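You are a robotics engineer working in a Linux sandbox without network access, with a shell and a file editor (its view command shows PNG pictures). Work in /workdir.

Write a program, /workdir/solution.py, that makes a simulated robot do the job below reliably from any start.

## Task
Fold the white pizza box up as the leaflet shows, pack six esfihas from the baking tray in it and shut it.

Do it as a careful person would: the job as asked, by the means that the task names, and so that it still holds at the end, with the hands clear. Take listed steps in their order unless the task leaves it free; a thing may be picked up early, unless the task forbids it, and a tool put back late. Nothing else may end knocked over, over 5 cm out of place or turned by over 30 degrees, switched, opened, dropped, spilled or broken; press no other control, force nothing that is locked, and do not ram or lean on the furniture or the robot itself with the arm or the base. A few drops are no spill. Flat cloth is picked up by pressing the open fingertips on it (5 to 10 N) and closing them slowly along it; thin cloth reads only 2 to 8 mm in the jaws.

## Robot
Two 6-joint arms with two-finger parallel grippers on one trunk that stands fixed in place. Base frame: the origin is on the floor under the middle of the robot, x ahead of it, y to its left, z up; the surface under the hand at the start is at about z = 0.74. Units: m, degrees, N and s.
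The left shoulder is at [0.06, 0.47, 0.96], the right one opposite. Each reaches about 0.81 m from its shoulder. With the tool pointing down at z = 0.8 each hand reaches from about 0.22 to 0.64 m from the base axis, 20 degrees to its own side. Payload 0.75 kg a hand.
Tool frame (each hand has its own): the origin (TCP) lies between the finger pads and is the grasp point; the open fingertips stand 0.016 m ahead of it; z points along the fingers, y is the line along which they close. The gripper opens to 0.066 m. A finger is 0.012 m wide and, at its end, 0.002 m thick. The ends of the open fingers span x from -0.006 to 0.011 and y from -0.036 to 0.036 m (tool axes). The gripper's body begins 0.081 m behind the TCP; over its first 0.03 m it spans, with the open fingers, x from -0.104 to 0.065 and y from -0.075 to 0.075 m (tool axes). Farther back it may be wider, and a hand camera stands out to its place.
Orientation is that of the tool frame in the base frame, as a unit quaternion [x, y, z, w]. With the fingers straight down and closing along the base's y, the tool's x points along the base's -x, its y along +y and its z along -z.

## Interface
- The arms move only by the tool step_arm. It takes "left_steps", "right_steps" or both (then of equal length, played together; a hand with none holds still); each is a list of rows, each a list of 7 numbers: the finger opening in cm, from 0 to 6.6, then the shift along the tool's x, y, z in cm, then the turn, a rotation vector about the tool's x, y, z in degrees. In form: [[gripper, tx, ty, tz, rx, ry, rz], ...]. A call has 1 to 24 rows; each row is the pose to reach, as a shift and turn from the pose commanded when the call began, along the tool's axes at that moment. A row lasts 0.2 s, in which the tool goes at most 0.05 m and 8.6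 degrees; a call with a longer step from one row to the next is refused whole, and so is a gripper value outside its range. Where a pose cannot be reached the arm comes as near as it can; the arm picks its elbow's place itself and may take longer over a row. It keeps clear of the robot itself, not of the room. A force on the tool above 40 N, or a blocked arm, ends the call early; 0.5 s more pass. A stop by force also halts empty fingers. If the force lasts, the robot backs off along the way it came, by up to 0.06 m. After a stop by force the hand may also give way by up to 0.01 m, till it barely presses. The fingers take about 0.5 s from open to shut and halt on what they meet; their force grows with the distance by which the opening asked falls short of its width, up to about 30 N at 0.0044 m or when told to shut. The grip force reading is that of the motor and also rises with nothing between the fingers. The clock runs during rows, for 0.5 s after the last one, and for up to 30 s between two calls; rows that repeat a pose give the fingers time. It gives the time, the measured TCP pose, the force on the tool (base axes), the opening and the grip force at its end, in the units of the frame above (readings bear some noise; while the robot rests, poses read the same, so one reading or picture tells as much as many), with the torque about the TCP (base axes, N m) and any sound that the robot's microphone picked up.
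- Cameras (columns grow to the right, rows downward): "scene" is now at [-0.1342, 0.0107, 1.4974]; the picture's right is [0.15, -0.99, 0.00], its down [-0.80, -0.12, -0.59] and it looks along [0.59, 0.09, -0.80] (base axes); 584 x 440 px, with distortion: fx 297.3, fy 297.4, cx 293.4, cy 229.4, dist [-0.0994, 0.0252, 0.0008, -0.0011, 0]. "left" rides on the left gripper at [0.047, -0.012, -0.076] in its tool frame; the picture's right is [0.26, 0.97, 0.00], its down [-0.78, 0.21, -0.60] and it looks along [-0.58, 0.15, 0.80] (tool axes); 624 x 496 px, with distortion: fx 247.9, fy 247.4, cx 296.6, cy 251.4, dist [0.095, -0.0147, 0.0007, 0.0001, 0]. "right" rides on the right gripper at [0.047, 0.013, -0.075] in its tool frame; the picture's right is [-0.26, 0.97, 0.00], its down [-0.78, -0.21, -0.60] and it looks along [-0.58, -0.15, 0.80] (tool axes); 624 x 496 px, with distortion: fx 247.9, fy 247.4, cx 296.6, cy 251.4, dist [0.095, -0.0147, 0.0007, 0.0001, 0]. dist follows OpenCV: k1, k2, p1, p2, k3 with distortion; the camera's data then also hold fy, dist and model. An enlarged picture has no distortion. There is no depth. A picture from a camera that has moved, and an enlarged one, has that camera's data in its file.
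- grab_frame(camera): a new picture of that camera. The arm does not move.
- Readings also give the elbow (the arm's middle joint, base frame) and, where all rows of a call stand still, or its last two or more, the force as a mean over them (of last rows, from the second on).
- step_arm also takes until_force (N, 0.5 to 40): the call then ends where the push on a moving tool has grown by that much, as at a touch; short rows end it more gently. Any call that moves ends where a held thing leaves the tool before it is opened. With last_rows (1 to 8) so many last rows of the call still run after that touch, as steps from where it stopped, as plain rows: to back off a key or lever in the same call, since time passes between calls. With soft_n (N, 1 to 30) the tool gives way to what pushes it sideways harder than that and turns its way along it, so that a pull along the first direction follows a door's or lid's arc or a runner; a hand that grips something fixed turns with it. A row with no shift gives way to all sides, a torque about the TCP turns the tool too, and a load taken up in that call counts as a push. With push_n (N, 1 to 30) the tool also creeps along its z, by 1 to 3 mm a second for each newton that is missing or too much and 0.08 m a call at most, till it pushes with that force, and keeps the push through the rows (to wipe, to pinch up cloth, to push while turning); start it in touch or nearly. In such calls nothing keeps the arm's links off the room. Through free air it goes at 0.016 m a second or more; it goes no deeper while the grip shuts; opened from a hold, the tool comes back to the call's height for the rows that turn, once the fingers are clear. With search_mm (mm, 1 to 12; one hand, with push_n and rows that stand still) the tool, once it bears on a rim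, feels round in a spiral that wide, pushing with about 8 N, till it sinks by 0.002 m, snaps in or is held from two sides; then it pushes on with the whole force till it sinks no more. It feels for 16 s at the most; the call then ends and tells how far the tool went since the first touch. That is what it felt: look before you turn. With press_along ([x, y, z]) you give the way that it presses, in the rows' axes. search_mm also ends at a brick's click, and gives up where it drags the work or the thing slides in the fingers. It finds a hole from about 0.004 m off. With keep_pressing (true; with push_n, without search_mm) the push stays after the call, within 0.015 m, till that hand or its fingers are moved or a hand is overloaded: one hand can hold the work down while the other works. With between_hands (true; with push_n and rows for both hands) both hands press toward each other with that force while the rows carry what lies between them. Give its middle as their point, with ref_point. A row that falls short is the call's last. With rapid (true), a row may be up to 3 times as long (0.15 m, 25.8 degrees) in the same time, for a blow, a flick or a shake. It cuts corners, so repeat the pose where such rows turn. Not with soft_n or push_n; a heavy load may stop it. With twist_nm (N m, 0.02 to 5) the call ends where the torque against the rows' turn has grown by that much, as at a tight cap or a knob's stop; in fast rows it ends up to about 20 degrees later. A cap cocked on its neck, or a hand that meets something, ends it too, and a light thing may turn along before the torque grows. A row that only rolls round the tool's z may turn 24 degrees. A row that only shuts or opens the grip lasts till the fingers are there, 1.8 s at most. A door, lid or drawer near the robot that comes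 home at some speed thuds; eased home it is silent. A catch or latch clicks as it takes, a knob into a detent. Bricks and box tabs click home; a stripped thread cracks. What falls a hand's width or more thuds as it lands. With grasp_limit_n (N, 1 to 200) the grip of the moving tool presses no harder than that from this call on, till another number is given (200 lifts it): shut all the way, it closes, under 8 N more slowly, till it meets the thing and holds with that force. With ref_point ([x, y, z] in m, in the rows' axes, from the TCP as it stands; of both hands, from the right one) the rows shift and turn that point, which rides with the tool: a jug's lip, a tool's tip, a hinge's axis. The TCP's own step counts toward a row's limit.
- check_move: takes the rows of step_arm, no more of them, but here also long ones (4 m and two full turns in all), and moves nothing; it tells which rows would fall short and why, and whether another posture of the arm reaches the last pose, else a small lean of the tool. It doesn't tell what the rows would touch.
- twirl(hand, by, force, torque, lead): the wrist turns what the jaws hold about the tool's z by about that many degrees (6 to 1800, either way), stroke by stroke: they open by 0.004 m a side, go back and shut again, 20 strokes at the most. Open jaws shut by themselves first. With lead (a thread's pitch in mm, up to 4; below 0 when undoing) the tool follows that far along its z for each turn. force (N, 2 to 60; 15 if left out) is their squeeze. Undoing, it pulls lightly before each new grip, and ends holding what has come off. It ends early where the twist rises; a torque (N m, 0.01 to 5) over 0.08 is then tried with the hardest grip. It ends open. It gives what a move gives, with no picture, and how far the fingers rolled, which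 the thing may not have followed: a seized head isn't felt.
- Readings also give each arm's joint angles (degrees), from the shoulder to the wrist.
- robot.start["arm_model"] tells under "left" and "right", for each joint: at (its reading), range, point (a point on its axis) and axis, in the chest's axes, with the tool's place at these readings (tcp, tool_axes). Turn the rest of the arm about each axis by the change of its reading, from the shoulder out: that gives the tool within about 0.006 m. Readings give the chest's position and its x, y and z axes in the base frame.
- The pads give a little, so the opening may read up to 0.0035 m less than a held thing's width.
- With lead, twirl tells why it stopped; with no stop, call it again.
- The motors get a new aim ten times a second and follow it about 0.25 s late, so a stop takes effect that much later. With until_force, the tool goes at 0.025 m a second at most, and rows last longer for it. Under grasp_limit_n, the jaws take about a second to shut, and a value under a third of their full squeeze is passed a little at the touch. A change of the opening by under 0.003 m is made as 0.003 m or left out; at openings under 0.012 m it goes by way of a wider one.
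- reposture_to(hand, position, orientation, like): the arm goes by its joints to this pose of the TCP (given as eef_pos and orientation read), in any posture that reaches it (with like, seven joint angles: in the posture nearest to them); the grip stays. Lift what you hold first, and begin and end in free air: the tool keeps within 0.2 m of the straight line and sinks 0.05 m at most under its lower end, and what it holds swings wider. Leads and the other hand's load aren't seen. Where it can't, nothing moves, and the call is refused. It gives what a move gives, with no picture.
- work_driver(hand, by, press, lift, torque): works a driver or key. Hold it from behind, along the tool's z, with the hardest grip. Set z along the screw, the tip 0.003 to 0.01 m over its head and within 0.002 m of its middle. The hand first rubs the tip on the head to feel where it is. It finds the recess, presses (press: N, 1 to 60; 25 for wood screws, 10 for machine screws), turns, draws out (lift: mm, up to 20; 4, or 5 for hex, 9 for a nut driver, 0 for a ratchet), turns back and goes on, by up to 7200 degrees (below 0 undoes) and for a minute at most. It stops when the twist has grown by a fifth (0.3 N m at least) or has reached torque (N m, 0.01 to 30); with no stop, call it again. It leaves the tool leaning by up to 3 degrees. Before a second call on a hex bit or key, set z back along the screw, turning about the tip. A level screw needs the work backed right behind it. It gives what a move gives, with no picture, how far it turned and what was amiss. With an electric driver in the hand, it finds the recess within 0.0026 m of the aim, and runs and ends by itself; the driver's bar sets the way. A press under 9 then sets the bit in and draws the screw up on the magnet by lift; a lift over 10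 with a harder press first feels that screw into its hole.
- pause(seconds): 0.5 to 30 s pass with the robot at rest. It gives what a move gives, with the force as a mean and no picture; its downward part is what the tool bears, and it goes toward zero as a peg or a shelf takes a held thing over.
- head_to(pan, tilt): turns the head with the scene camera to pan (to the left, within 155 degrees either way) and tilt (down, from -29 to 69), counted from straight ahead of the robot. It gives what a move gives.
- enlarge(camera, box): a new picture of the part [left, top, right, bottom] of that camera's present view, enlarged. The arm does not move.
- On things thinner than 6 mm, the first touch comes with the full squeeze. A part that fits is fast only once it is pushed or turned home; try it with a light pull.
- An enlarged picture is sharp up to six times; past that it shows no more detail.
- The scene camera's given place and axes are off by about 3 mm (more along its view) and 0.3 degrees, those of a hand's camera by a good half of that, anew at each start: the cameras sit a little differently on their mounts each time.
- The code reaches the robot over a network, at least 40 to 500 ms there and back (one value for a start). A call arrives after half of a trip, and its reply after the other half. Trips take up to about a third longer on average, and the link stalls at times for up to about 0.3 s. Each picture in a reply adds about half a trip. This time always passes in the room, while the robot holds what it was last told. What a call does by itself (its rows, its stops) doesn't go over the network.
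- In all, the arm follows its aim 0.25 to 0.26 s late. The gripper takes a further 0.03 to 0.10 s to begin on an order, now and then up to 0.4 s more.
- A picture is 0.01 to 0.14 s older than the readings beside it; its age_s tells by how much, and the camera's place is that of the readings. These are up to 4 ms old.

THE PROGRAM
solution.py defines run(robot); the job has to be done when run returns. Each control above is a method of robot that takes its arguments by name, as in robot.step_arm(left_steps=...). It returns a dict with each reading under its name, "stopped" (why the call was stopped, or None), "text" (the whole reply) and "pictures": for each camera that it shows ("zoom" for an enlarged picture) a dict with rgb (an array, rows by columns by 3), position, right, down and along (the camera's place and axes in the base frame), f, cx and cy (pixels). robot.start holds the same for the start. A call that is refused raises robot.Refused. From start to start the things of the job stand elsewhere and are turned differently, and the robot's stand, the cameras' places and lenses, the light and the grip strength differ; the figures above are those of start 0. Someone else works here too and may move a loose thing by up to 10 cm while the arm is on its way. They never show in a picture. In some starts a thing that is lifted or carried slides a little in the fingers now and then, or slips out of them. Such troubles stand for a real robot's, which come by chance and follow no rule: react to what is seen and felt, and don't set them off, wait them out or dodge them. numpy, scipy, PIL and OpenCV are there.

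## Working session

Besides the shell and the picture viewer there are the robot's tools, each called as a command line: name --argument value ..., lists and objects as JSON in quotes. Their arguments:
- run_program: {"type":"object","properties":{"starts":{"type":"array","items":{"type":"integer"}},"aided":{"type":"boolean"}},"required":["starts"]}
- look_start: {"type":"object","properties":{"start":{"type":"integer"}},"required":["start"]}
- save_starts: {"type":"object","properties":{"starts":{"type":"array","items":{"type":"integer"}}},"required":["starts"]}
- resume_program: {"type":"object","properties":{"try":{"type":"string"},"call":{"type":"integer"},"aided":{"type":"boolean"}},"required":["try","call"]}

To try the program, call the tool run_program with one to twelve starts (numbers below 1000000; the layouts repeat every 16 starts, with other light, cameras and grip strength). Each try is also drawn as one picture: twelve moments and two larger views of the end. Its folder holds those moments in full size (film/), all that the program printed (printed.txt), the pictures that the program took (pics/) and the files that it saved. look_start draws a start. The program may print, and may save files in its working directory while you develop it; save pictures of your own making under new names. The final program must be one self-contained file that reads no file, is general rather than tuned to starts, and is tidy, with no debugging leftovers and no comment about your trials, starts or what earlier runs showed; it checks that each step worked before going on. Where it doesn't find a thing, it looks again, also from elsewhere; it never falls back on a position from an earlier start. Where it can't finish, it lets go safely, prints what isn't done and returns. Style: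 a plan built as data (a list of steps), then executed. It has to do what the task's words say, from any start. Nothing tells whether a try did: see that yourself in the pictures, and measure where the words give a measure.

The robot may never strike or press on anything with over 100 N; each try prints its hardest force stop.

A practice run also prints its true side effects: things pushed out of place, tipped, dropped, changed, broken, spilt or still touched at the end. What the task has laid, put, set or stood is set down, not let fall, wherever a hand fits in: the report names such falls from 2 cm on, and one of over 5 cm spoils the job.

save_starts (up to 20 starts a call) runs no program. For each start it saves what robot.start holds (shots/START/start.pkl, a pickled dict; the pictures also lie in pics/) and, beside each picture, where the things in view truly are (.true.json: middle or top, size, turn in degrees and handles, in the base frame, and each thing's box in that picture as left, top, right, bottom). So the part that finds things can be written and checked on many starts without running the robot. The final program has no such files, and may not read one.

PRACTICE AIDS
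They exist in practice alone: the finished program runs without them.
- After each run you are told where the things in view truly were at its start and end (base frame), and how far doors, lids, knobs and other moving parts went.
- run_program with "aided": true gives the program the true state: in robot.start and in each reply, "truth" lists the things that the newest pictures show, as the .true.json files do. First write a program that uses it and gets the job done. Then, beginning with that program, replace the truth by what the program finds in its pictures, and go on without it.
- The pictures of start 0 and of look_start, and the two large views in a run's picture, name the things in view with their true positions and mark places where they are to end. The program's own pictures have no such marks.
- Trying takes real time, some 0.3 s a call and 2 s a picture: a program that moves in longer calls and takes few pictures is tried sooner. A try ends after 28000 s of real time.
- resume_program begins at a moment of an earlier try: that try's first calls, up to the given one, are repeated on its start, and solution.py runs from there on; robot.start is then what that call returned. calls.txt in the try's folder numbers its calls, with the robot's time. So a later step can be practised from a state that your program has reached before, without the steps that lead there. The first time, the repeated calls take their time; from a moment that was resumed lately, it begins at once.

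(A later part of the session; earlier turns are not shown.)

```bash
cd /workdir/src; cat e_room.py f_cell.py h_move.py p_plan.py z_debug.py
```

```text
# ---------------------------------------------------------------- the room

GRID = np.stack(np.meshgrid(np.arange(0, 1000, 5.0), np.arange(-700, 1200, 5.0), [TABLE], indexing='ij'), -1)[:, :, 0]


def distance_from(mask):
    """Distance from a region of the grid, below zero inside it."""
    return 5 * (ndimage.distance_transform_edt(~mask) - ndimage.distance_transform_edt(mask))


def convex(mask):
    corners = cv2.convexHull(np.argwhere(mask)[:, ::-1].astype(np.int32))
    return cv2.fillConvexPoly(np.zeros(mask.shape, np.uint8), corners, 1) > 0


def main_part(mask, weights):
    """The connected part of a mask that holds the most weight."""
    labels, count = ndimage.label(mask)
    totals = ndimage.sum(weights, labels, range(1, count + 1))
    if not np.any(totals):
        raise Retry('the table, the leaflet or the tray is not seen')
    return labels == 1 + np.argmax(totals)


class Room:
    """How far each spot on the table's level is from the table's edge, the leaflet and the tray."""

    def __init__(self):
        self.edge = self.tray = np.full(GRID.shape[:2], 999.0)
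        self.leaflet = 520 - GRID[..., 0]

    def survey(self, view, box, esfihas):
        pixels = view.project(GRID)
        light, brown = view.sample(view.light, pixels), view.sample(view.brown, pixels)
        card = box.shows(view.eye, (GRID - view.eye).reshape(-1, 3)).reshape(light.shape) != BROWN
        card = ndimage.binary_dilation(card, iterations=3)
        bare = ndimage.binary_opening((brown > 0.18) | card, iterations=3)
        bare, table = main_part(bare, card), np.zeros_like(bare)
        (x0, x1), (y0, y1) = (
            (int(np.percentile(part.argmax(0), 40)), len(part) - int(np.percentile(part[::-1].argmax(0), 40)))
            for part in (bare[:, bare.sum(0) > 30], bare.T[:, bare.sum(1) > 60]))
        table[x0:x1, y0:y1] = True
        things = ndimage.binary_opening(table & ~((brown > 0.18) | card), iterations=2)
        food = np.zeros_like(table)
        for esfiha in esfihas:
            food |= np.linalg.norm((GRID - esfiha)[..., :2], axis=-1) < 45
        self.edge = -distance_from(table) - 10
        self.tray = distance_from(convex(main_part(things & (distance_from(food) < 60) | food, food)))
        self.leaflet = distance_from(convex(main_part(things & (self.tray > 0), (light > 0.55) & (self.edge > 0))))

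    @staticmethod
    def at(field, points):
        index = np.clip(np.round((points - GRID[0, 0])[..., :2] / 5).astype(int), 0, np.array(field.shape) - 1)
        return field[index[..., 0], index[..., 1]]

    def is_bare(self, points):
        return np.min([self.at(field, points) for field in (self.edge, self.leaflet, self.tray)], 0) > 0

    def for_hand(self, points):
        """How far points of a hand are from the leaflet and, where they are low, from the table's edge."""
        height = points[..., 2] - TABLE
        leaflet = np.maximum(self.at(self.leaflet, points) + 0.6 * height - 15, height - 290)
        return np.minimum(leaflet, np.maximum(self.at(self.edge, points), 3 * (height - 8)))

    def for_box(self, box, places, rises=False):
        """The box's room at each of these places; what lies low and stays so fits under the robot's platform."""
        def placed(points):
            return np.c_[places[:, :2], 0 * places[:, 0]][:, None] + points @ about(2, -places[:, 2])

        outline = box.to_box(box.rim())[::12]
        rim, middles = placed(outline), placed(np.array([(0, 0, 0), (0, 250, 0)], float))
        platform = rim[..., 0] - np.where((outline[:, 2] > 50) | rises, 187, 105)
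        clear = np.minimum.reduce([self.at(self.leaflet, rim) - 10, self.at(self.tray, rim) - 5, platform])
        return np.minimum(clear.min(-1), (self.at(self.edge, middles) - [45, 10]).min(-1))


# ---------------------------------------------------------------- looking and making room

PLACES = np.array(list(product(range(250, 521, 10), range(-40, 641, 20), range(-50, 51, 5))), float)


class Cell:
    """The robot's arms, and what is known of the room and the box."""

    def __init__(self, robot):
        self.robot, self.reply, self.clicks, self.locked = robot, robot.start, 0, False
        self.room, self.box, self.scene = Room(), None, None
        self.packed, self.outside, self.vacated = [], [], []  # esfihas in the box and elsewhere, spots on the tray
        self.focus, self.outcomes = None, []  # the crease being worked, and the angles that this may leave
        self.left, self.right = Arm(self, 'left'), Arm(self, 'right')

    def call(self, control, **arguments):
        try:
            self.reply = getattr(self.robot, control)(**arguments)
        except self.robot.Refused as refusal:
            raise Retry(str(refusal))
        self.clicks += len(re.findall(r'\bclick\b', self.reply['text']))
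        return self.reply

    def ceiling(self):
        """The height above which a hand is clear of the box."""
        return max(90, self.extent()[:, 2].max() - TABLE + 15) if self.box else 90

    def overview(self):
        """A picture of the whole table, with both arms out of the way."""
        self.right.park()
        self.left.park()
        self.call('head_to', pan=15, tilt=50)
        self.scene = View(self.robot.grab_frame(camera='scene')['pictures']['scene'], self.room)
        return self.scene

    def close_up(self, points):
        """An enlarged picture of these points and what lies round them, from where the head took its overview."""
        pixels = self.scene.project(points)
        part = np.clip([pixels.min(0) - 10, pixels.max(0) + 10], 0, self.scene.light.shape[::-1]).astype(int)
        return View(self.robot.enlarge(camera='scene', box=part.ravel().tolist())['pictures']['zoom'], self.room)

    def guesses(self):
        """The shapes that the box may have now."""
        return [self.box.bent(outcome) for outcome in self.outcomes + [{}]] if self.box else []

    def extent(self):
        return np.vstack([box.rim() for box in self.guesses()])

    def esfihas_outside(self, view):
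        return [e for e in find_esfihas(view, (450, -120), 330) if abs(self.box.to_box(e)[:2]).max() > 110]

    def survey(self):
        """Find the box, the tray and the free part of the table from above."""
        view = self.overview()
        guesses = [Box((400, 220, 0), box.angles) for box in self.guesses()] or [Box((400, 220, 0))]
        fit = max((Fit([view], box).searched(260, 45, 12).refined(FIXED, (5, 3, 2)) for box in guesses), key=Fit.merit)
        expect(fit.agreement() > 0.45, 'the box is not seen')
        self.box = Fit([self.close_up(fit.box.rim())], fit.box).refined(FIXED, (12, 8, 5, 3, 2)).box
        esfihas = self.esfihas_outside(view)
        if len(esfihas) > 3:
            self.room.survey(view, self.box, esfihas)

    def measure(self, arm, count):
        """Measure an arm's errors from pictures of the box, taken in postures as unlike as can be."""
        choices = [choice for spot in product((-90, 90), (-120, 120, 320), [0])
                   for choice in arm.viewpoints(self.box.to_world(spot), 230, (-25, 0, 20, 40))]
        expect(len(choices) >= count, 'the hand cannot get a view of the box')
        joints = np.array([arm.solve(pose.point, pose.axes, posture) for pose, posture in choices])
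        joints *= [3, 3, 2, 0.6, 1, 0.6]
        nearest, views = -np.linalg.norm(joints - np.median(joints, 0), axis=1), []
        arm.error[:] = 0
        for index in range(count + 3):
            pick = nearest.argmax()
            distance = np.linalg.norm(joints - joints[pick], axis=1)
            nearest = np.minimum(nearest, distance) if index else distance
            arm.go(*choices[pick])
            view = arm.view()
            if align_camera(view, self.box):
                views.append(view)
                expect(arm.fit(views) < 8, 'the box has moved')
            if len(views) == count:
                return views
        raise Retry('the box is not seen')

    def start(self):
        """Find the box, and measure the left arm by pictures of it and a touch on it."""
        self.survey()
        arm, views = self.left, self.measure(self.left, 8)
        spots = [Pose(self.box.to_world((u, v, CARD)), about(2, azimuth) @ about(1, 180), 40)
                 for u, v, azimuth in product((0, -60, 60), (0, 60), (0, -45))]
        spot = max(spots, key=lambda pose: min(12, arm.margin(*stack([pose]), BENT)))
        arm.go(spot.above(40), BENT)
        arm.touch(spot, 2)
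        arm.fit(views, touched=arm.joints())
        arm.path([spot.above(40)])
        arm.measured = True

    def peer(self, arm, target, sight, distance):
        """A picture from the viewpoint that looks at the target most nearly along this line of sight."""
        def cost(choice):
            pose, posture = choice
            line = unit(target - pose.point - pose.axes @ (CAMERA - TIP))
            travel = abs(arm.solve(pose.point, pose.axes, posture) - arm.joints()).max()
            return travel / 10 + arccos(line @ sight) + arccos(line @ pose.axes @ SIGHT) / 2

        inward = unit((SHOULDER[arm.side] - target) * [1, 1, 0])
        choices = [choice for inset in (0, 60, 120)
                   for choice in arm.viewpoints(target + inset * inward, distance, (-25, -5, 15, 35))]
        expect(choices, 'the hand cannot get a view')
        arm.go(*min(choices, key=cost))
        return arm.view()

    def look(self):
        """Match the box anew to pictures from the head and the left hand, two if a crease has been worked."""
        spot, out = (self.focus.spot * [1, 1, 0], self.focus.out) if self.focus else (0 * UP, np.array([0.0, -1, 0]))
        self.right.park()
        for attempt in range(3):
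            views = [self.peer(self.left, self.box.to_world(spot + 10 * UP), -cs(slant) @ [UP, self.box.axes @ out],
                               self.ceiling() + 140 + 40 * attempt)
                     for slant in ((25, -35) if self.outcomes or attempt else (0,))]
            box = locate([self.close_up(self.extent())] + views, self.box, self.outcomes)
            if box:
                self.box, self.focus, self.outcomes = box, None, []
                return
            if attempt:
                self.survey()
        raise Retry('the box is not seen')

    def take_stock(self):
        """Match the box anew, and see from above which esfihas lie in it and which do not."""
        self.look()
        self.outside = self.esfihas_outside(self.overview())
        close = self.close_up(self.box.to_world(list(product((-120, 120), (-120, 220), (0, 45)))))
        fit = Fit([close], self.box).refined(FIXED, (12, 8, 5, 3))
        expect(fit.agreement() > 0.45, 'the box is not seen')
        seen = [fit.box.to_box(e)[:2] for e in find_esfihas(fit.views[0], fit.box.origin, 140)]
        self.packed = [e for e in seen if abs(e).max() < 100]

    def check_lid(self):
        """Match the box anew from above, where all of a raised lid is in sight."""
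        self.overview()
        box = locate([self.close_up(self.extent())], self.box, self.outcomes)
        if box:
            self.box, self.outcomes = box, []
        else:
            self.look()

    def confirm(self, arm):
        """Whether the head and this hand, from where it is, see the box as it was; they make its place finer."""
        box = locate([self.close_up(self.extent()), arm.view()], self.box, [])
        if box and box.is_like(self.box):
            self.box = Box(box.place, self.box.angles)
            return True
        return False

    def approach(self, crease, hover, posture, outcomes):
        """Bring the left hand over its work, and make sure from there that the box is still as it was."""
        self.left.go(hover(), posture)
        if not self.confirm(self.left):
            before, self.focus = self.box, crease
            self.look()
            expect(self.box.is_like(before), 'the box has moved')
            self.left.go(hover(), posture)
        self.focus, self.outcomes = crease if outcomes else None, outcomes

    def margins(self, arm, poses, posture, places):
        """The room that the arm would have for these poses with the box at each of these places."""
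        points, axes = stack(poses)
        spin = about(2, places[:, 2] - self.box.place[2])
        points = (points - self.box.origin) @ np.swapaxes(spin, 1, 2) + TABLE * UP
        return arm.margin(points + np.c_[places[:, :2], 0 * places[:, 0]][:, None], spin[:, None] @ axes, posture)

    def room_for(self, paths, places):
        """The left arm's room at each of these places for the best of these paths, in its better posture."""
        return np.max([self.margins(self.left, path, p, places) for path in paths for p in (BENT, FLIPPED)], 0)

    def here(self):
        return self.box.place[None]

    def free_places(self):
        return PLACES[self.room.for_box(self.box, PLACES) > 0]

    def require(self, room_at):
        """Raise Misplaced if a move has too little room here, by this function of places, and the box can be moved."""
        here = room_at(self.here())[0]
        if here < 1:
            places = self.free_places()
            there = room_at(places)
            shift = there.max() > here + 4 and plan_move(self, places, there)
            if shift:
                raise Misplaced(*shift)
            expect(here > -10, 'the box cannot be moved')

    def choose(self, options, poses):
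        """The option and posture that leave the left arm most room for its poses."""
        pairs = list(product(options, (BENT, FLIPPED)))
        rooms = [self.margins(self.left, poses(option), posture, self.here())[0] for option, posture in pairs]
        return pairs[np.argmax(np.minimum(rooms, 12) - 0.2 * np.arange(len(pairs)))]

    def begin(self, options, poses, outcomes, movable=True, rises=False):
        """Choose among creases for a move with these poses, and bring the hand to the first pose."""
        if movable:
            self.require(lambda places: np.minimum(self.room_for(map(poses, options), places),
                                                   self.room.for_box(self.box, places, rises) + 25 * (not rises)))
        crease, posture = self.choose(options, poses)
        self.approach(crease, lambda: poses(crease)[0], posture, outcomes)
        return crease
# ---------------------------------------------------------------- moving the box

EARS = [name for name in NAMES if name.endswith('ear')]
EFFORT = np.array([1, 1, 3]) / 100  # of a change of place


def grip_on(crease):
    """The poses that take the box by this flap; the last one pinches it."""
    angle = crease.cell.box[crease.name]
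    if angle >= 60:
        return [crease.astride(angle, 70, 32), crease.astride(angle, 17, 32), crease.astride(angle, 17)]
    way, depth = crease.fork(crease.edge(), -42, 26)
    return way + [crease.astride(48, length_of(crease.name) - depth - 4)]


def handles(cell):
    """The flaps by which the box may be moved, with the poses for that and what using each costs."""
< truncated lines 301-332 >
...ture, places) + 2], 0)
            scores = np.where(clear & (carried > -5), worth - cost + 2 * np.minimum(carried, min(0, reach)), -np.inf)
            best = max(best, (scores.max(), (crease, posture, places[scores.argmax()])), key=lambda pair: pair[0])
    return best[1]


def move_box(cell, crease, posture, place):
    """Drag the box to a place by a side or an ear; an ear that still lies flat is only raised."""
    if cell.box[crease.name] <= RAISED:
        return lift_ear(cell, crease.name, movable=False)
    cell.approach(crease, lambda: grip_on(crease)[0], posture, [])
    arm, way, start, carried = cell.left, grip_on(crease), cell.box, []
    arm.path(way[1:2])
    arm.path(way[2:], step=6)
    arm.fingers(0)
    for share in np.linspace(0, 1, 8):
        cell.box = Box(start.place + share * (place - start.place), start.angles)
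        carried.append(grip_on(crease)[-1])
    arm.path([pose.above(3) for pose in carried] + carried[-1:], step=20)
    arm.path(grip_on(crease)[-2::-1], step=15)




# ---------------------------------------------------------------- the plan

Step = namedtuple('Step', 'done move arguments', defaults=[()])
Stage = namedtuple('Stage', 'title steps look', defaults=[Cell.look])
ALLOWANCE = 18  # for one step; its own move costs 3, and moving the box for it 1


def bent(goal):
    """A test for one of these creases having reached its angle."""
    return lambda cell: any(cell.box[name] >= angle for name, angle in goal.items())


def side_steps(which):
    side = which + ' side'
    return [Step(bent({side: 14}), lever_side, [side]),
            Step(bent({side: 32}), pry_side, [side]),
            Step(bent({side: 60}), bite_side, [side]),
            Step(bent({side: 78}), draw_over, [side, (0, 45, -45), 45, 162])]


def ear_steps(which):
    front, back = which + ' front ear', which + ' back ear'
    return [Step(bent({front: 70}), roll_ear, [front, 148, 36, 18, 85]),
            Step(bent({back: 81}), roll_ear, [back, 162, 40, 22, 95])]


def wing_steps(which):
    wing = which + ' wing'
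    return [Step(bent({wing: 45}), bend_tab, [wing, (260, 225, 295), 126, 75]),
            Step(bent({wing: 86}), draw_over, [wing, (260, 225, 295), 38, 173])]


PLAN = [
    Stage('find the box', [Step(lambda cell: cell.left.measured, Cell.start)]),
    Stage('fold the sides up', side_steps('far') + side_steps('near')),
    Stage('fold the four ears in', ear_steps('near') + ear_steps('far')),
    Stage('fold the front wall up and roll it over the ears', [
        Step(bent({'front wall': 9, STRIP: 34}), rock, ['front wall', 44]),
        Step(bent({STRIP: 34}), raise_strip),
        Step(bent({'front wall': 42, STRIP: 85}), raise_wall),
        Step(bent({STRIP: 66}), crease_top),
        Step(bent({'front wall': 82}), fold_strip),
        Step(lambda cell: cell.locked, press_strip)]),
    Stage('raise the back wall and the lid', [Step(bent({'back wall': 7}), rock, ['back wall', 46])]),
    Stage('fold the wings and the flap in', wing_steps('far') + wing_steps('near')
          + [Step(bent({'flap': 50}), bend_tab, ['flap', [0], 116, 75])]),
    Stage('pack six esfihas', [Step(lambda cell: cell.right.measured, measure_right)]
          + [Step(holds(count), pack_esfiha) for count in range(1, 7)], Cell.take_stock),
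    Stage('shut the lid', [Step(bent({LONG: 174}), shut_lid)], Cell.check_lid),
]


def attempt(cell, step):
    """Make a step's move, or move the box for it; returns what that cost of the step's allowance."""
    try:
        step.move(cell, *step.arguments)
        return 3
    except Misplaced as need:
        move_box(cell, *need.args)
        return 1


def let_go(cell):
    for arm in (cell.right, cell.left):
        with suppress(Retry):
            arm.let_go()


def work(cell, stage):
    """Go on with the first step of a stage that is not done, and look after each move; True once all are done."""
    spent, index, moved = [0] * len(stage.steps), 0, False
    while spent[index] < ALLOWANCE + 6:
        try:
            if moved and cell.left.measured:
                stage.look(cell)
            pending = [k for k, step in enumerate(stage.steps) if not step.done(cell)]
            if not pending or spent[pending[0]] >= ALLOWANCE:
                return not pending
            index, moved = pending[0], True
            spent[index] += attempt(cell, stage.steps[index])
        except Exception as reason:
            print('again:', reason)
            spent[index] += 2
            let_go(cell)
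    return False


def run(robot):
    cell, remaining = Cell(robot), list(PLAN)
    while remaining and work(cell, remaining[0]):
        del remaining[0]
    let_go(cell)
    for arm in (cell.right, cell.left):
        with suppress(Retry):
            arm.park()
    print('not done: ' + '; '.join(stage.title for stage in remaining) if remaining else 'the box is packed and shut')


# ================= debug harness (not part of the final program)
import pickle, time, os, glob, traceback, sys, builtins
np.set_printoptions(suppress=True, precision=1, linewidth=200)
CFG = dict(stop=None, cheat=True, only_survey=False)
exec(open('/workdir/src/cfg.py').read())
LOG = open('log.txt', 'w', buffering=1)
def log(*a): builtins.print(*a, file=LOG)
print = log
AB = {n: ''.join(w[0] for w in n.split()) for n in NAMES}; AB.update({'far wing': 'fW', 'near wing': 'nW'})
def fmt(v, n=0): return ' '.join('%.*f' % (n, x) for x in v)
TRUE = {'angles': {}, 'place': None, 'tilt': 0, 'fresh': set(), 'es': []}
OFF = np.zeros(3)
def read_truth(reply):
    TRUE['fresh'] = set(); es = []
    for t in reply.get('truth') or []:
        n = t['name'].replace('white pizza box', '').strip().replace('left', 'near').replace('right', 'far').replace('lid wing', 'wing').replace('lid flap', 'flap')
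        if n == '': TRUE['place'] = np.array([t['centre'][0] * 1000, t['centre'][1] * 1000, t['yaw']]) + OFF; TRUE['tilt'] = t.get('tilt', 0); TRUE['fresh'].add('base')
        elif n in NAMES and 'now' in t: TRUE['angles'][n] = t['now']; TRUE['fresh'].add(n)
        elif n == 'esfiha': es.append(np.array(t['centre']) * 1000 + OFF * [1, 1, 0])
    if es: TRUE['es'] = es
class Spy:
    def __init__(s, robot): s.r = robot; s.start = robot.start; s.Refused = robot.Refused; s.n = 0; s.cell = None; s.last = {}; s.pics = 0; s.reply = robot.start; read_truth(robot.start)
    def __getattr__(s, name):
        def f(**k):
            r = getattr(s.r, name)(**k); s.n += 1; read_truth(r); c = s.cell
            if name in ('grab_frame', 'enlarge'): s.pics += 1; s.pic = r['pictures'][k['camera'] if name == 'grab_frame' else 'zoom']; return r
            s.reply = r
            ch = ' '.join('%s=%.0f' % (AB[n], a) for n, a in TRUE['angles'].items() if abs(a - s.last.get(n, 0)) > 1.2)
            s.last.update({n: a for n, a in TRUE['angles'].items() if abs(a - s.last.get(n, 0)) > 1.2})
            if name == 'step_arm' and c and c.box:
                h = 'left' if 'left_steps' in k else 'right'; arm = getattr(c, h); c.reply = r; p = arm.pose().point
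                b = Box(TRUE['place']) if TRUE['place'] is not None else c.box
                who = [x.name for x in traceback.extract_stack()[:-1] if x.name not in ('send', 'call', 'path', 'move', 'press_on')][-1]
                ex = [l for l in r['text'].split('\n') if not l.startswith(('clock', 'left_', 'right_', 'chest', 'head', 'stops so far', 'left joints allow', 'right joints allow'))]
                if who != 'swing_to' or ex or ch: log('   %d %s %s @ %s e %s F %s g %.1f %.0fN %s box %s %s %s' % (s.n, who, h[0], fmt(b.to_box(p)), fmt((p - arm.goal.point) @ b.axes), fmt(r[h + '_force']), arm.width, r[h + '_gripper_force'], ch, fmt(b.place), TRUE['tilt'] or '', str(ex)[:130] if ex else ''))
            elif r.get('stopped') or ch: log('   %d %s %s %s' % (s.n, name, r.get('stopped') or '', ch))
            return r
        return f
def true_box(box):
    b = box.bent(TRUE['angles']) if TRUE['angles'] else box.copy()
    if TRUE['place'] is not None and 'base' in TRUE['fresh']: b.place = np.where(abs(b.place - TRUE['place']) > [4, 4, 1.5], TRUE['place'], b.place)
    return b
SEEN = []
def compare(cell, tag, prior, outcomes):
    expected = {n for o in outcomes for n in o}
    spy, b = cell.robot, cell.box
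    bad = {n: (b[n], TRUE['angles'][n]) for n in TRUE['fresh'] if n != 'base' and abs(b[n] - TRUE['angles'][n]) > (2 if n in ('lid', 'back wall') else 3.5)}
    d = b.place - TRUE['place'] if 'base' in TRUE['fresh'] else np.zeros(3)
    log(' %s %d pic %d t %.0f place %s d %s' % (tag, spy.n, spy.pics, spy.reply['clock'], fmt(b.place), fmt(d, 1)), ' '.join('%s=%.0f' % (AB[n], b[n]) for n in NAMES if n in expected), 'BAD ' + ' '.join('%s %.0f/%.0f' % (AB[n], *v) for n, v in bad.items()) if bad else '')
    SEEN.append(dict(tag=tag, n=spy.n, pic=spy.pics, joints=cell.left.joints(), error=cell.left.error.copy(), prior=(prior.place, prior.angles), outcomes=outcomes, est=(b.place.copy(), b.angles.copy()), true=(TRUE['place'], dict(TRUE['angles']), set(TRUE['fresh']))))
    if CFG['cheat']:
        for n, v in bad.items():
            if abs(v[0] - v[1]) > 6: b.angles[NAMES.index(n)] = v[1]
def wrap(cls, name):
    old = getattr(cls, name)
    def deco(f): setattr(cls, name, lambda *a, **k: f(old, *a, **k))
    return deco
@wrap(Cell, 'look')
def _(old, cell):
    prior, outcomes = cell.box.copy(), cell.outcomes
    old(cell); compare(cell, 'LOOK', prior, outcomes); save(cell)
@wrap(Cell, 'take_stock')
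def _(old, cell):
    old(cell); pickle.dump((cell.robot.pic, cell.box.place, cell.box.angles), open('zoom%d.pkl' % cell.robot.n, 'wb')); save(cell)
    log(' STOCK', cell.robot.n, np.round(cell.packed).astype(int).tolist(), len(cell.outside), 'true', [np.round(cell.box.to_box(e)).astype(int).tolist() for e in TRUE['es'] if outside_by(cell.box, e) < 20])
@wrap(Cell, 'check_lid')
def _(old, cell):
    prior, outcomes = cell.box.copy(), cell.outcomes
    old(cell); pickle.dump((cell.robot.pic, prior.place, prior.angles, TRUE), open('lid%d.pkl' % cell.robot.n, 'wb')); compare(cell, 'LID', prior, outcomes); save(cell)
def save(cell):
    if TRUE['place'] is not None:
        st = dict(off=OFF, place=cell.box.place, angles=cell.box.angles, el=cell.left.error, er=cell.right.error, stage=STATE.get('stage', 0), room_file=STATE['room'], extra={k: v for k, v in cell.__dict__.items() if k in ('packed', 'outside', 'vacated', 'clicks', 'locked')}, mr=cell.right.measured, title=PLAN[STATE.get('stage', 0)].title)
        pickle.dump(st, open('/workdir/state2/%.2f_%.4f.pkl' % (cell.robot.reply['clock'], cell.robot.reply['left_eef_pos'][0]), 'wb'))
@wrap(Cell, 'approach')
def _(old, cell, crease, hover, posture, outcomes):
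    prior = cell.box.copy(); old(cell, crease, hover, posture, outcomes); compare(cell, 'hover %s %s %+d %+d' % (AB[crease.name], fmt(crease.spot[:2]), crease.sign, posture), prior, [])
@wrap(Cell, 'confirm')
def _(old, cell, arm, *a):
    prior = cell.box.copy(); ok = old(cell, arm, *a)
    if not ok or arm.side == 'right' or cell.right.measured: compare(cell, 'confirm %s %s' % (arm.side, ok), prior, [])
    return ok
@wrap(Cell, 'overview')
def _(old, cell):
    v = old(cell); pickle.dump(cell.robot.pic, open('overview%d.pkl' % cell.robot.n, 'wb')); return v
@wrap(Cell, 'measure')
def _(old, cell, arm, count):
    vs = old(cell, arm, count); log('MEASURED', arm.side, arm.error, 'box', cell.box.place, TRUE['place'])
    if arm.side == 'left' and TRUE['place'] is not None: OFF[:] += cell.box.place - TRUE['place']; TRUE['place'] = cell.box.place.copy()
    STATE['room'] = '/workdir/state2/room_%d.bin' % (abs(hash(cell.box.place.tobytes())) % 10 ** 9); pickle.dump(cell.room.__dict__, open(STATE['room'], 'wb'))
    return vs
PLAN = [st._replace(look=getattr(Cell, st.look.__name__)) for st in PLAN]
STATE = {}; T0 = time.time()
VIEWS = []
@wrap(Arm, 'view')
def _(old, arm):
    v = old(arm); b = arm.cell.box
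    VIEWS.append(dict(pic=arm.cell.robot.pics, n=arm.cell.robot.n, side=arm.side, joints=v.joints, error=arm.error.copy(), place=b.place.copy(), angles=b.angles.copy(), true=(TRUE['place'], dict(TRUE['angles']), set(TRUE['fresh']), list(TRUE['es'])))); return v
@wrap(Cell, 'close_up')
def _(old, cell, points):
    v = old(cell, points); b = cell.box or Box((0, 0, 0))
    VIEWS.append(dict(pic=cell.robot.pics, n=cell.robot.n, side='scene', joints=cell.left.joints(), error=None, place=b.place.copy(), angles=b.angles.copy(), true=(TRUE['place'], dict(TRUE['angles']), set(TRUE['fresh']), list(TRUE['es'])))); return v
_attempt, _work, _move_box, _Cell = attempt, work, move_box, Cell
def attempt(cell, step):
    log('STEP', step.move.__name__, *step.arguments[:1], 'call', cell.robot.n, 'real %.0f' % (time.time() - T0))
    if CFG['stop'] and CFG['stop'] in step.move.__name__ + ' ' + str(step.arguments[:1]): raise SystemExit
    return _attempt(cell, step)
def move_box(cell, *a): log(' MOVE'); return _move_box(cell, *a)
_pick_up = pick_up
def pick_up(arm, source, tilt): log(' PICK', arm.side, fmt(arm.cell.box.to_box(source)), tilt); return _pick_up(arm, source, tilt)
def work(cell, stage): STATE['stage'] = PLAN.index(stage); return _work(cell, stage)
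def resume(spy):
    r = spy.start; f = min(glob.glob('/workdir/state2/*.pkl'), key=lambda f: abs(np.array(f[16:-4].split('_'), float) - [r['clock'], r['left_eef_pos'][0]]) @ [1, 100])
    st = pickle.load(open(f, 'rb')); OFF[:] = st['off']; read_truth(r); cell = spy.cell = _Cell(spy); cell.room.__dict__ = pickle.load(open(st['room_file'], 'rb')); STATE['room'] = st['room_file']
    cell.left.error, cell.right.error, cell.left.measured, cell.right.measured = st['el'], st['er'], True, st.get('mr', False); cell.box = true_box(Box(st['place'], st['angles'])); cell.__dict__.update(st['extra'])
    for arm in (cell.left, cell.right): arm.goal = arm.pose()
    cell.overview()
    log('RESUMED', f, r['clock'], cell.box.place, cell.box.angles)
    if 'resume' in CFG: return CFG['resume'](cell)
    for stage in PLAN[st['stage'] + ('title' not in st):]:
        if not work(cell, stage): log('GAVE UP', stage.title); break
_run = run
def run(robot):
    global Cell
    spy, t0, end = Spy(robot), time.time(), 'done'
    def Cell(r): spy.cell = _Cell(r); return spy.cell
    try:
        if robot.start['clock'] > 0: resume(spy)
        elif CFG['only_survey']: Cell(spy).survey()
        else: _run(spy)
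    except SystemExit: end = 'stopped'
    except Exception as e: log(traceback.format_exc()); end = repr(e)[:150]
    pickle.dump(SEEN, open('seen.pkl', 'wb')); pickle.dump(VIEWS, open('views.pkl', 'wb')); b = spy.cell.box
    builtins.print(end, 'calls', spy.n, 'real %.0f' % (time.time() - t0), ' '.join('%s=%.0f' % (AB[n], a) for n, a in (TRUE['angles'].items() or zip(NAMES, b.angles)) if abs(a) > 3))
    if not CFG.get('keep_view'): robot.head_to(pan=150, tilt=-25); robot.grab_frame(camera='scene')
```

```bash
cd /workdir/src; cat g_fold.py
```

```text
# ---------------------------------------------------------------- folding

INSIDE, OUTSIDE = -1, 1  # the finger toward the box's middle, and the one beyond the crease
RAISED = 14  # the least angle at which a finger gets a hold on a flap
SPOTS = 0, 35, -35, 70, -70  # along a side
LENGTH = {'side': SIDE, 'front ear': 54.7, 'back ear': 49.8, 'wing': WING, 'flap': 34.5}


def length_of(name):
    return next(length for part, length in LENGTH.items() if name.endswith(part))


def ears_of(name):
    return [ear for ear in NAMES if PANELS[ear].parent == name]


def sprung_back(angle):
    """Where a crease comes to rest after being bent that far."""
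    return 0.6 * (angle - 13.5)


class Crease:
    """The upright plane across a crease, at one spot along it.

    In it s runs outward from the crease and z up from the table. The hand leans
    inward by a positive angle; sign tells which of its fingers is the outside one.
    """

    def __init__(self, cell, name, along, sign):
        self.cell, self.name, self.sign = cell, name, sign
        self.out = np.array([*PANELS[name].out, 0.0])
        self.spot = np.where(self.out, [*PANELS[name].hinge, 0], [along, along, 0])

    def at(self, s, z, lean, gap, finger=0, grip=None):
        """The pose with one fingertip, or the point between the two, at (s, z)."""
        out, (cos, sin) = self.cell.box.axes @ self.out, cs(lean)
        across = out * cos + UP * sin
        point = self.cell.box.to_world(self.spot) + out * s + UP * z - finger * across * gap / 2
        return Pose(point, frame(out * sin - UP * cos, across * self.sign), gap if grip is None else grip)

    def astride(self, angle, radius, grip=0):
        """The pose with the fingers along a flap that stands at this angle."""
        return self.at(*radius * cs(angle) + (0, CARD / 2), angle - 90, grip)

    def arc(self, start, end, radius):
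        return [self.astride(angle, radius) for angle in steps(start, end, 7)]

    def tip(self, finger):
        """Where a fingertip is now."""
        arm, box = self.cell.left, self.cell.box
        point, axes, _ = arm.pose()
        point = box.to_box(point + finger * self.sign * axes[:, 1] * arm.width / 2) - self.spot
        return point @ self.out, point[2]

    def touch(self, pose, push):
        """Come down on the table or the card, and count heights from what is felt."""
        self.spot[2] += self.cell.left.touch(pose, push)

    def edge(self, name=None):
        """Where the underside of a flap's free edge is."""
        name, box = name or self.name, self.cell.box
        panel, index = PANELS[name], NAMES.index(name)
        reach = INNER if name == 'inner wall' else length_of(name)
        point = np.where(self.out, [*panel.hinge, 0], [*self.spot[:2], 0]) + self.out * reach
        R, t = box.frames()[:2]
        point = box.to_box(R[index] @ point + t[index]) - self.spot
        return np.array([point @ self.out, point[2]])

    def fork(self, edge, lean, depth):
        """Poses that bring the outside finger under a raised edge and the other over it, and how deep."""
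        cos, sin = cs(-lean)
        depth = min(depth, (edge[1] - 2) / cos)
        s, z = edge - depth * np.array([sin, cos])
        gap = np.clip((edge[1] - z + 11) / sin, 28, 62)
        way = (edge[0] + 16, edge[1] + 40), (edge[0] + 14, z + 6), (edge[0] + 4, z), (s, z)
        return [self.at(*point, lean, gap, OUTSIDE) for point in way], depth


def creases(cell, name, spots):
    return [Crease(cell, name, along, sign) for along in spots for sign in (1, -1)]


def ear_creases(cell, ear):
    return creases(cell, ear, [PANELS[ear].hinge[0]])


def slide_in(arm, way):
    """Follow the poses of a fork, slowly where it is close."""
    arm.path(way[1:2])
    arm.settle()
    arm.path(way[2:], step=6)


def pry_poses(crease, edge, top):
    return ([crease.at(edge + 7, z, -7, OPEN, OUTSIDE) for z in (60, 0)]
            + [crease.at(edge - OPEN, 3, lean, 58, INSIDE) for lean in steps(0, top, 8)])


def pry(cell, options, outcome, edge, press, squeeze, leans, bump=0, short=9, movable=True):
    """Lift a lying flap: squeeze its edge toward a fingertip pressed on the card behind it, and lean inward."""
    arm = cell.left
    crease = cell.begin(options, lambda c: pry_poses(c, edge, leans[-1]), [outcome], movable)
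    arm.path([crease.at(edge + 7, 20, -7, OPEN, OUTSIDE)])
    crease.touch(crease.at(edge + 7, 0, -7, OPEN, OUTSIDE), 1)
    arm.path([crease.at(edge - bump, 0, -7, OPEN, OUTSIDE)], 2, step=4)
    arm.path([crease.at(crease.tip(OUTSIDE)[0], 0, -1.5, OPEN, OUTSIDE)], press)
    anchor = crease.tip(INSIDE)[0]
    arm.fingers(OPEN - short - 3, grasp_limit_n=squeeze)
    for lean in leans:
        press = arm.press_on([crease.at(anchor, 3, lean, arm.width - 1, INSIDE, arm.width - short)], press, swing=4)
        if arm.read('gripper_force') < 1:
            break
    anchor, gap = crease.tip(INSIDE)[0], arm.width
    arm.goal = crease.at(anchor, 3, lean, gap, INSIDE)
    arm.path([arm.goal, crease.at(anchor, 3, lean - 10, min(OPEN, gap + 15), INSIDE)], 5, grasp_limit_n=200)
    arm.path([crease.at(anchor - 2, 12, lean - 15, OPEN, INSIDE), crease.at(anchor - 2, 60, lean / 3, OPEN, INSIDE)])


def lift_ear(cell, ear, **options):
    edge = length_of(ear) * cs(cell.box[ear])[0]
    pry(cell, ear_creases(cell, ear), {ear: 22}, edge, 16, 4, (18, 34), bump=3, **options)


def lever_side(cell, side):
    """Start a side's crease: raise one of its ears, then pry by that ear's edge."""
    ears = {-138: side.replace('side', 'front ear'), 135: side.replace('side', 'back ear')}
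    first = bool(max(cell.box['near side'], cell.box['far side']) < 60)

    def room_at(spot, places):
        # Until one side stands the box is hard to move, so the place must also suit the next moves.
        pairs = zip(creases(cell, side, [spot]), creases(cell, side, [spot / 2]))
        return cell.room_for([pry_poses(crease, 40, 36) + first * ([later.astride(70, 70, 40)] + later.arc(65, 140, 7))
                              for crease, later in pairs], places)

    def effort(spot):
        here, ear = room_at(spot, cell.here())[0], ears[spot]
        lifting = cell.room_for([pry_poses(c, length_of(ear), 34) for c in ear_creases(cell, ear)], cell.here())[0]
        moving = 0 if here > 1 else 2 - min(1, room_at(spot, cell.free_places()).max())
        return moving + (cell.box[ear] <= RAISED) * (1 + 1.5 * (lifting < 1))

    spot = min(ears, key=effort)
    if cell.box[ears[spot]] <= RAISED:
        return lift_ear(cell, ears[spot])
    cell.require(lambda places: room_at(spot, places))
    pry(cell, creases(cell, side, [spot]), {side: 20}, 40, 20, 12, (12, 24, 36), bump=1, movable=False)


def pry_side(cell, side):
    edge = cs(cell.box[side]) @ (SIDE, CARD / 2)
    pry(cell, creases(cell, side, SPOTS), {side: 40}, edge, 20, 10, (12, 24, 36, 46), short=7)


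def release(arm, crease, start, angle, radius):
    """Bring a pinched flap back to where it will stay, open and draw out."""
    arm.path(crease.arc(start, angle, radius), 3, swing=8)
    arm.path([crease.astride(angle, radius, 16)])
    arm.path([crease.astride(angle, 65, 16)])


def bite_side(cell, side):
    """Take a half raised side between the fingers and turn it well past upright."""
    arm, (cos, sin) = cell.left, cs(cell.box[side])
    inner = np.array([8 * cos - 1.5 * sin, 1.5 + 8 * sin + 1.5 * cos])
    edge = np.array([SIDE * cos + 1.5 * sin, 1.5 + SIDE * sin - 1.5 * cos])
    across, back = cs(-20), cs(70)
    gap, depth = (edge - inner) @ across, (edge - inner) @ back
    middle = inner + across * gap / 2

    def entry(crease):
        return [crease.at(*middle + back * rise, -20, gap + slack)
                for rise, slack in ((depth + 30, 18), (depth + 8, 18), (0, 12), (0, 0))]

    outcome = {side: 72, **{ear: cell.box[ear] / 3 for ear in ears_of(side)}}
    crease = cell.begin(creases(cell, side, SPOTS), lambda c: entry(c) + c.arc(70, 140, 7), [outcome])
    slide_in(arm, entry(crease))
    arm.path([crease.astride(70, SIDE - depth)], 5, step=3)
    arm.path(crease.arc(70, 140, 7), 8, swing=8)
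    release(arm, crease, 140, 78, 7)


def draw_over(cell, name, spots, anchor, top):
    """Bend a standing flap almost flat: one fingertip stands on the card inside, the other draws the flap over."""
    arm, start, length = cell.left, cell.box[name], length_of(name)
    foot, reach, leans, gaps = np.array([-anchor, 3.0]), length - 12, [], []
    for angle in np.r_[start, steps(start, top, 6)]:
        along = cs(angle)
        root = 1.5 * along[::-1] * [1, -1] + (0, 1.5) - foot
        if angle <= 135:
            lean = min(45, 0.95 * (angle - start))
            gap = (root + length * along) @ cs(lean)
            reach = min(length - 10, (gap * cs(lean) - root) @ along)
        else:
            lean, gap = min(45, bearing(root + reach * along)), np.linalg.norm(root + reach * along)
            reach -= 0.8
        leans.append(lean)
        gaps.append(min(OPEN, gap))

    def stroke(crease):
        return [crease.at(*foot, lean, gap, INSIDE, gap - 4) for lean, gap in zip(leans, gaps)]

    outcome = {name: sprung_back(top - 6), **{ear: -3 for ear in ears_of(name)}}
    crease = cell.begin(creases(cell, name, spots), lambda c: [c.at(-anchor, 75, 0, OPEN, INSIDE)] + stroke(c),
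                        [outcome])
    arm.path([crease.at(-anchor, 15, 0, OPEN, INSIDE)])
    crease.touch(crease.at(*foot, 0, OPEN, INSIDE), 2)
    arm.path([crease.at(*foot, 0, OPEN, INSIDE)], 18)
    push = arm.press_on(stroke(crease), 18, swing=8)
    s, gaps = crease.tip(INSIDE)[0], np.linspace(arm.width + 4, OPEN, 8)
    arm.path([crease.at(s, 3, lean, gap, INSIDE) for lean, gap in zip((30, 35, 35, 30, 22, 14, 6, 0), gaps)],
             0.6 * push, swing=8)
    arm.path([crease.at(s + 4, 15, 0, OPEN, INSIDE), crease.at(s + 4, 60, 0, OPEN, INSIDE)])


def roll_ear(cell, ear, top, radius, height, rest):
    """Pinch an ear of a standing side from above and roll it inward."""
    arm, panel, start = cell.left, PANELS[ear], cell.box[ear]
    across = np.array([np.sign(panel.hinge[0]), 0, 0])

    def at(crease, angle, height, grip):
        box, (cos, sin) = cell.box, cs(min(87, max(80, cell.box[panel.parent]) + angle / 4))
        upright, inward = across * cos + UP * sin, UP * cos - across * sin
        cos, sin = cs(angle)
        point = across * SIDE_U + crease.out * EAR_V + upright * height + (crease.out * cos + inward * sin) * radius
        return Pose(box.to_world(point + UP * CARD / 2),
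                    box.axes @ frame(-upright, (inward * cos - crease.out * sin) * crease.sign), grip)

    def arc(crease, first, last):
        return [at(crease, angle, height, 0) for angle in steps(first, last, 10)]

    crease = cell.begin(creases(cell, ear, [across[0] * 80]), lambda c: [at(c, start, 70, 32)] + arc(c, start, top),
                        [{ear: sprung_back(top - 6)}])
    arm.path([at(crease, start, height, 32)])
    arm.fingers(0)
    arm.path(arc(crease, start, top), 10, swing=8)
    arm.path(arc(crease, top, rest), 5, swing=8)
    arm.path([at(crease, rest, height, 16)])
    arm.path([at(crease, rest, 68, 16)])


def rock(cell, wall, top):
    """Start a lying wall's crease: pinch a folded ear and rock the box up on that wall."""
    arm = cell.left

    def at(crease, angle, grip=0, height=11):
        cos, sin = cs(angle)
        return crease.at(height * sin - 3.5 * cos, 1.5 + height * cos + 3.5 * sin, -angle, grip)

    def arc(crease, start, end):
        return [at(crease, angle) for angle in steps(start, end, 8)]

    crease = cell.begin(creases(cell, wall, (-76, 76)), lambda c: [c.at(0, 72, 0, 30)] + arc(c, 0, top),
                        [{wall: sprung_back(top - 10)}], rises=True)
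    arm.path([crease.at(0, 17, 0, 30)])
    arm.path([at(crease, 0, 0, 15)])
    arm.path([at(crease, 0)], 8)
    arm.path(arc(crease, 0, top), 8)
    arm.path(arc(crease, top, 0), 3)
    arm.path([at(crease, 0, 20, 14)])
    arm.path([crease.at(0, 75, 0, 20)])


def bend_tab(cell, name, spots, top, rest):
    """Fork a flap of the hovering lid, pinch it and turn it up."""
    arm = cell.left

    def poses(crease):
        way, depth = crease.fork(crease.edge(), -36, 26)
        return way + crease.arc(54, top, length_of(name) - depth)

    crease = cell.begin(creases(cell, name, spots), poses, [{name: sprung_back(top - 5)}])
    way, depth = crease.fork(crease.edge(), -36, 26)
    radius = length_of(name) - depth
    slide_in(arm, way)
    arm.path([crease.astride(54, radius)], 2, step=4)
    arm.path(crease.arc(54, top, radius), 5, swing=8)
    release(arm, crease, top, rest, radius)


# ---------------------------------------------------------------- the double front wall

STRIP = 'front wall', 'wall top', 'inner wall'


def strip_at(*angles):
    return dict(zip(STRIP, angles))


# A wall top that lies on the ears holds the sides upright.
UPRIGHT = {name: 89 for name in NAMES if name.endswith(('side', 'front ear'))}
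CAUGHT, LOCKED = {**UPRIGHT, **strip_at(90, 75, 104)}, {**UPRIGHT, **strip_at(89, 89, 90)}
SPRUNG = [strip_at(50, 50, 61), strip_at(48, 50, 15), strip_at(48, 7, 47)]


def slopes(box):
    """The angles of the strip's three panels to the table."""
    return np.cumsum([box[name] for name in STRIP])


def on_strip(crease, angles, radius, grip=0):
    """The pose with the fingers along the inner wall, that far from its crease, for these slopes of the strip."""
    point = cs(np.array(angles, float)) @ (FRONT, TOP, radius) + (0, CARD / 2)
    return crease.at(*point, angles[2] - 90, grip)


def raise_strip(cell):
    """Fork the strip's raised edge and swing the whole strip up by it."""
    arm = cell.left

    def swing(crease):
        return [on_strip(crease, (t - 28, t - 14, t), 16) for t in np.linspace(50, 105, 9)]

    crease = cell.begin(creases(cell, 'front wall', [0]), lambda c: c.fork(c.edge('inner wall'), -48, 23)[0] + swing(c),
                        [strip_at(20, 10, 10)])
    slide_in(arm, crease.fork(crease.edge('inner wall'), -48, 23)[0])
    arm.path([on_strip(crease, (20, 31, 42), 16)], step=4)
    arm.path(swing(crease), swing=8)
    arm.path([on_strip(crease, (0.8 * t - 4, 0.9 * t - 2, t), 16) for t in np.linspace(95, 42, 8)], swing=8)
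    arm.path([on_strip(crease, (30, 36, 42), 16, 22)])
    arm.path([on_strip(crease, (30, 36, 42), 60, 22)])


def raise_wall(cell):
    """Slide the fingers down the strip to the front wall and turn that past upright."""
    arm, back = cell.left, cs(42)
    deep = FRONT * cs(cell.box['front wall']) + (0, CARD / 2) - back * (FRONT - 28) + 3 * cs(-48)

    def entry(crease):
        return [crease.at(*deep + back * rise, -48, gap) for rise, gap in ((95, 30), (70, 30), (30, 22), (0, 18))]

    crease = cell.begin(creases(cell, 'front wall', [0]), lambda c: entry(c) + c.arc(42, 103, 28), [{'front wall': 49}])
    slide_in(arm, entry(crease))
    arm.path([crease.astride(42, 28)], 3, step=4)
    arm.path(crease.arc(42, 103, 28), 5, swing=8)
    arm.path(crease.arc(103, 62, 28), 2, swing=8)
    arm.path([crease.astride(62, 28, 16)])
    arm.path([crease.astride(60, 72, 18), crease.astride(60, 105, 18)])


def fold_strip(cell):
    """Fold the strip over the ears and clamp it till the tabs catch; a strip that is curled needs no rolling."""
    start = slopes(cell.box)
    if start[2] < 145:
        return roll_strip(cell, start)
    crease = cell.begin(creases(cell, 'front wall', [0]), lambda c: [curling(c, start)[0].above(45)] + curling(c, start)
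                        + [c.at(-24, 4, 8, 30, INSIDE)], [CAUGHT] + SPRUNG)
    cell.left.path([curling(crease, start)[0].above(6)])
    clamp_strip(cell, crease, start)


def rolling(crease, start, radius, end):
    """Poses that roll the pinched strip to this slope; a wall top not yet creased bends once the wall is upright."""
    wall, poses = min(92, 144 - start[2] + start[0]), []
    for share in np.linspace(0, 1, 16):
        raised, slope = min(1, share / (0.9 if radius > 0 else 0.6)), start[2] + share * (end - start[2])
        top = slope - (start[2] - start[1] + 8 * raised) * (radius > 0)
        poses.append(on_strip(crease, (start[0] + raised * (wall - start[0]), top, slope), radius))
    return poses


def pinch_and_roll(cell, start, radius, end, outcomes, later=lambda crease: []):
    arm = cell.left
    crease = cell.begin(creases(cell, 'front wall', [0]),
                        lambda c: [on_strip(c, start, 65, 24)] + rolling(c, start, radius, end) + later(c), outcomes)
    roll = rolling(crease, start, radius, end)
    arm.path([roll[0]._replace(grip=18), roll[0]])
    expect(arm.width > 0.8, 'the strip is not in the fingers')
    arm.path(roll[1:10], 3, swing=8)
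    arm.path(roll[10:], 7, swing=8)
    return crease


def crease_top(cell):
    """Start the wall top's crease: the pinching fingers reach past the inner wall's crease and keep that straight."""
    rest, radius = np.array([50, 80, 80]), -TOP / 2
    crease = pinch_and_roll(cell, slopes(cell.box), radius, 156, [strip_at(50, 28, 0)])
    cell.left.path([on_strip(crease, angles, radius) for angles in np.linspace((90, 146, 146), rest, 8)], 2, swing=8)
    cell.left.path([on_strip(crease, rest, radius, 18)])
    cell.left.path([on_strip(crease, rest, 65, 18)])


def roll_strip(cell, start):
    """Roll the inner wall over by a pinch, and get one finger to each side of the double wall."""
    arm = cell.left
    crease = pinch_and_roll(cell, start, 18, 160, [CAUGHT] + SPRUNG,
                            lambda c: [c.at(-29, 46, -25, 44, INSIDE), c.at(-24, 4, 8, 30, INSIDE)])
    # The upper finger holds the inner wall down while the other comes out from under it and takes its place.
    s, z = crease.tip(OUTSIDE)
    way = (s, z - 1, 70, 8), (0.7 * s - 7, z - 3, 62, 18), (0.3 * s - 17, 47, 48, 28), (-24, 45, 30, 32)
    arm.path([crease.at(*pose, OUTSIDE) for pose in way], 10, step=4, swing=7)
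    arm.path([crease.at(-24, 45, -24, 32, OUTSIDE)], 10, swing=7)
    expect(crease.tip(OUTSIDE)[1] < 54, 'the inner wall does not go down')
    arm.path([crease.at(-24, 45, -24, 2, OUTSIDE)], 10)
    arm.path([crease.at(-26, 46, 25, 2, INSIDE)], 8, swing=7)
    arm.path([crease.at(-26, 46, 25, gap, INSIDE) for gap in range(8, 51, 6)], 8)
    arm.path([crease.at(-26, 46, -22, 50, INSIDE)], 8, swing=7)
    clamp_strip(cell, crease, np.array([86, 174, 188]))


def curling(crease, start):
    """Poses that curl the strip on from these slopes: one fingertip on the inner wall, the other behind the wall."""
    poses = []
    for share in np.linspace(0, 1, 7):
        wall, top, inner = start + np.minimum(1, share / np.array([0.7, 0.7, 1])) * ((90, 182, 220) - start)
        pressing = cs(np.array([wall, top, inner, inner - 90])) @ (FRONT, TOP, 21, 1.5) + (0, CARD / 2)
        span = cs(np.array([wall, wall - 90])) @ (32, 2.5 + 4 * (share == 0)) + (0, CARD / 2) - pressing
        lean = max(-45, bearing(span))
        poses.append(crease.at(*pressing, lean, span[0] / cs(lean)[0], INSIDE))
    return poses


def clamp_strip(cell, crease, start):
    """Push the inner wall down with a fingertip, squeeze it to the front wall and lower its tabs into their slots."""
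    arm, lean = cell.left, 12
    arm.path(curling(crease, start), 7, step=4)
    arm.path([crease.at(-25, 18, lean / 2, 28, INSIDE), crease.at(-23, 9, lean, 27, INSIDE, 24.5)], 7, step=4)
    if crease.tip(INSIDE)[1] > 13:
        arm.path([arm.goal], 14)
    # The leaning fingers lift the inner wall as they close, so that its tabs ride over the base.
    z = max(6, crease.tip(INSIDE)[1])
    arm.goal = crease.at(-23, z, lean, 27, INSIDE)
    arm.path([crease.at(-16, z, lean, 19.5, INSIDE, 15), crease.at(-8.5, z, lean, 12, INSIDE, 0)], step=2)
    arm.fingers(0)
    if arm.width < 15:
        for squeeze in (12, 8, 5, 3):
            arm.path([crease.at(-8.5, z - 4, lean, 12, INSIDE, 0)], 3 + 0.4 * arm.read('gripper_force'),
                     grasp_limit_n=squeeze)
    arm.fingers(30)
    arm.path([crease.at(-5, z + 4, 0, OPEN)], grasp_limit_n=200)
    arm.path([arm.goal.above(85)])


def press_strip(cell):
    """Press the wall top with both fingertips until the tabs click home."""
    arm = cell.left

    def at(crease, z):
        return Pose(cell.box.to_world((0, -101, z)), frame(-UP, cell.box.axes[:, 0] * crease.sign), 40)

    crease = cell.begin(creases(cell, 'front wall', [0]), lambda c: [at(c, 95), at(c, 44)], [CAUGHT] + SPRUNG)
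    arm.path([at(crease, 57)])
    arm.settle()
    for push, z in ((3, 47), (7, 46), (13, 45)):
        arm.path([at(crease, z)], push)
    arm.path([at(crease, 99)])
    if cell.clicks >= 2:
        cell.box, cell.outcomes, cell.locked = cell.box.bent(LOCKED), [], True
```

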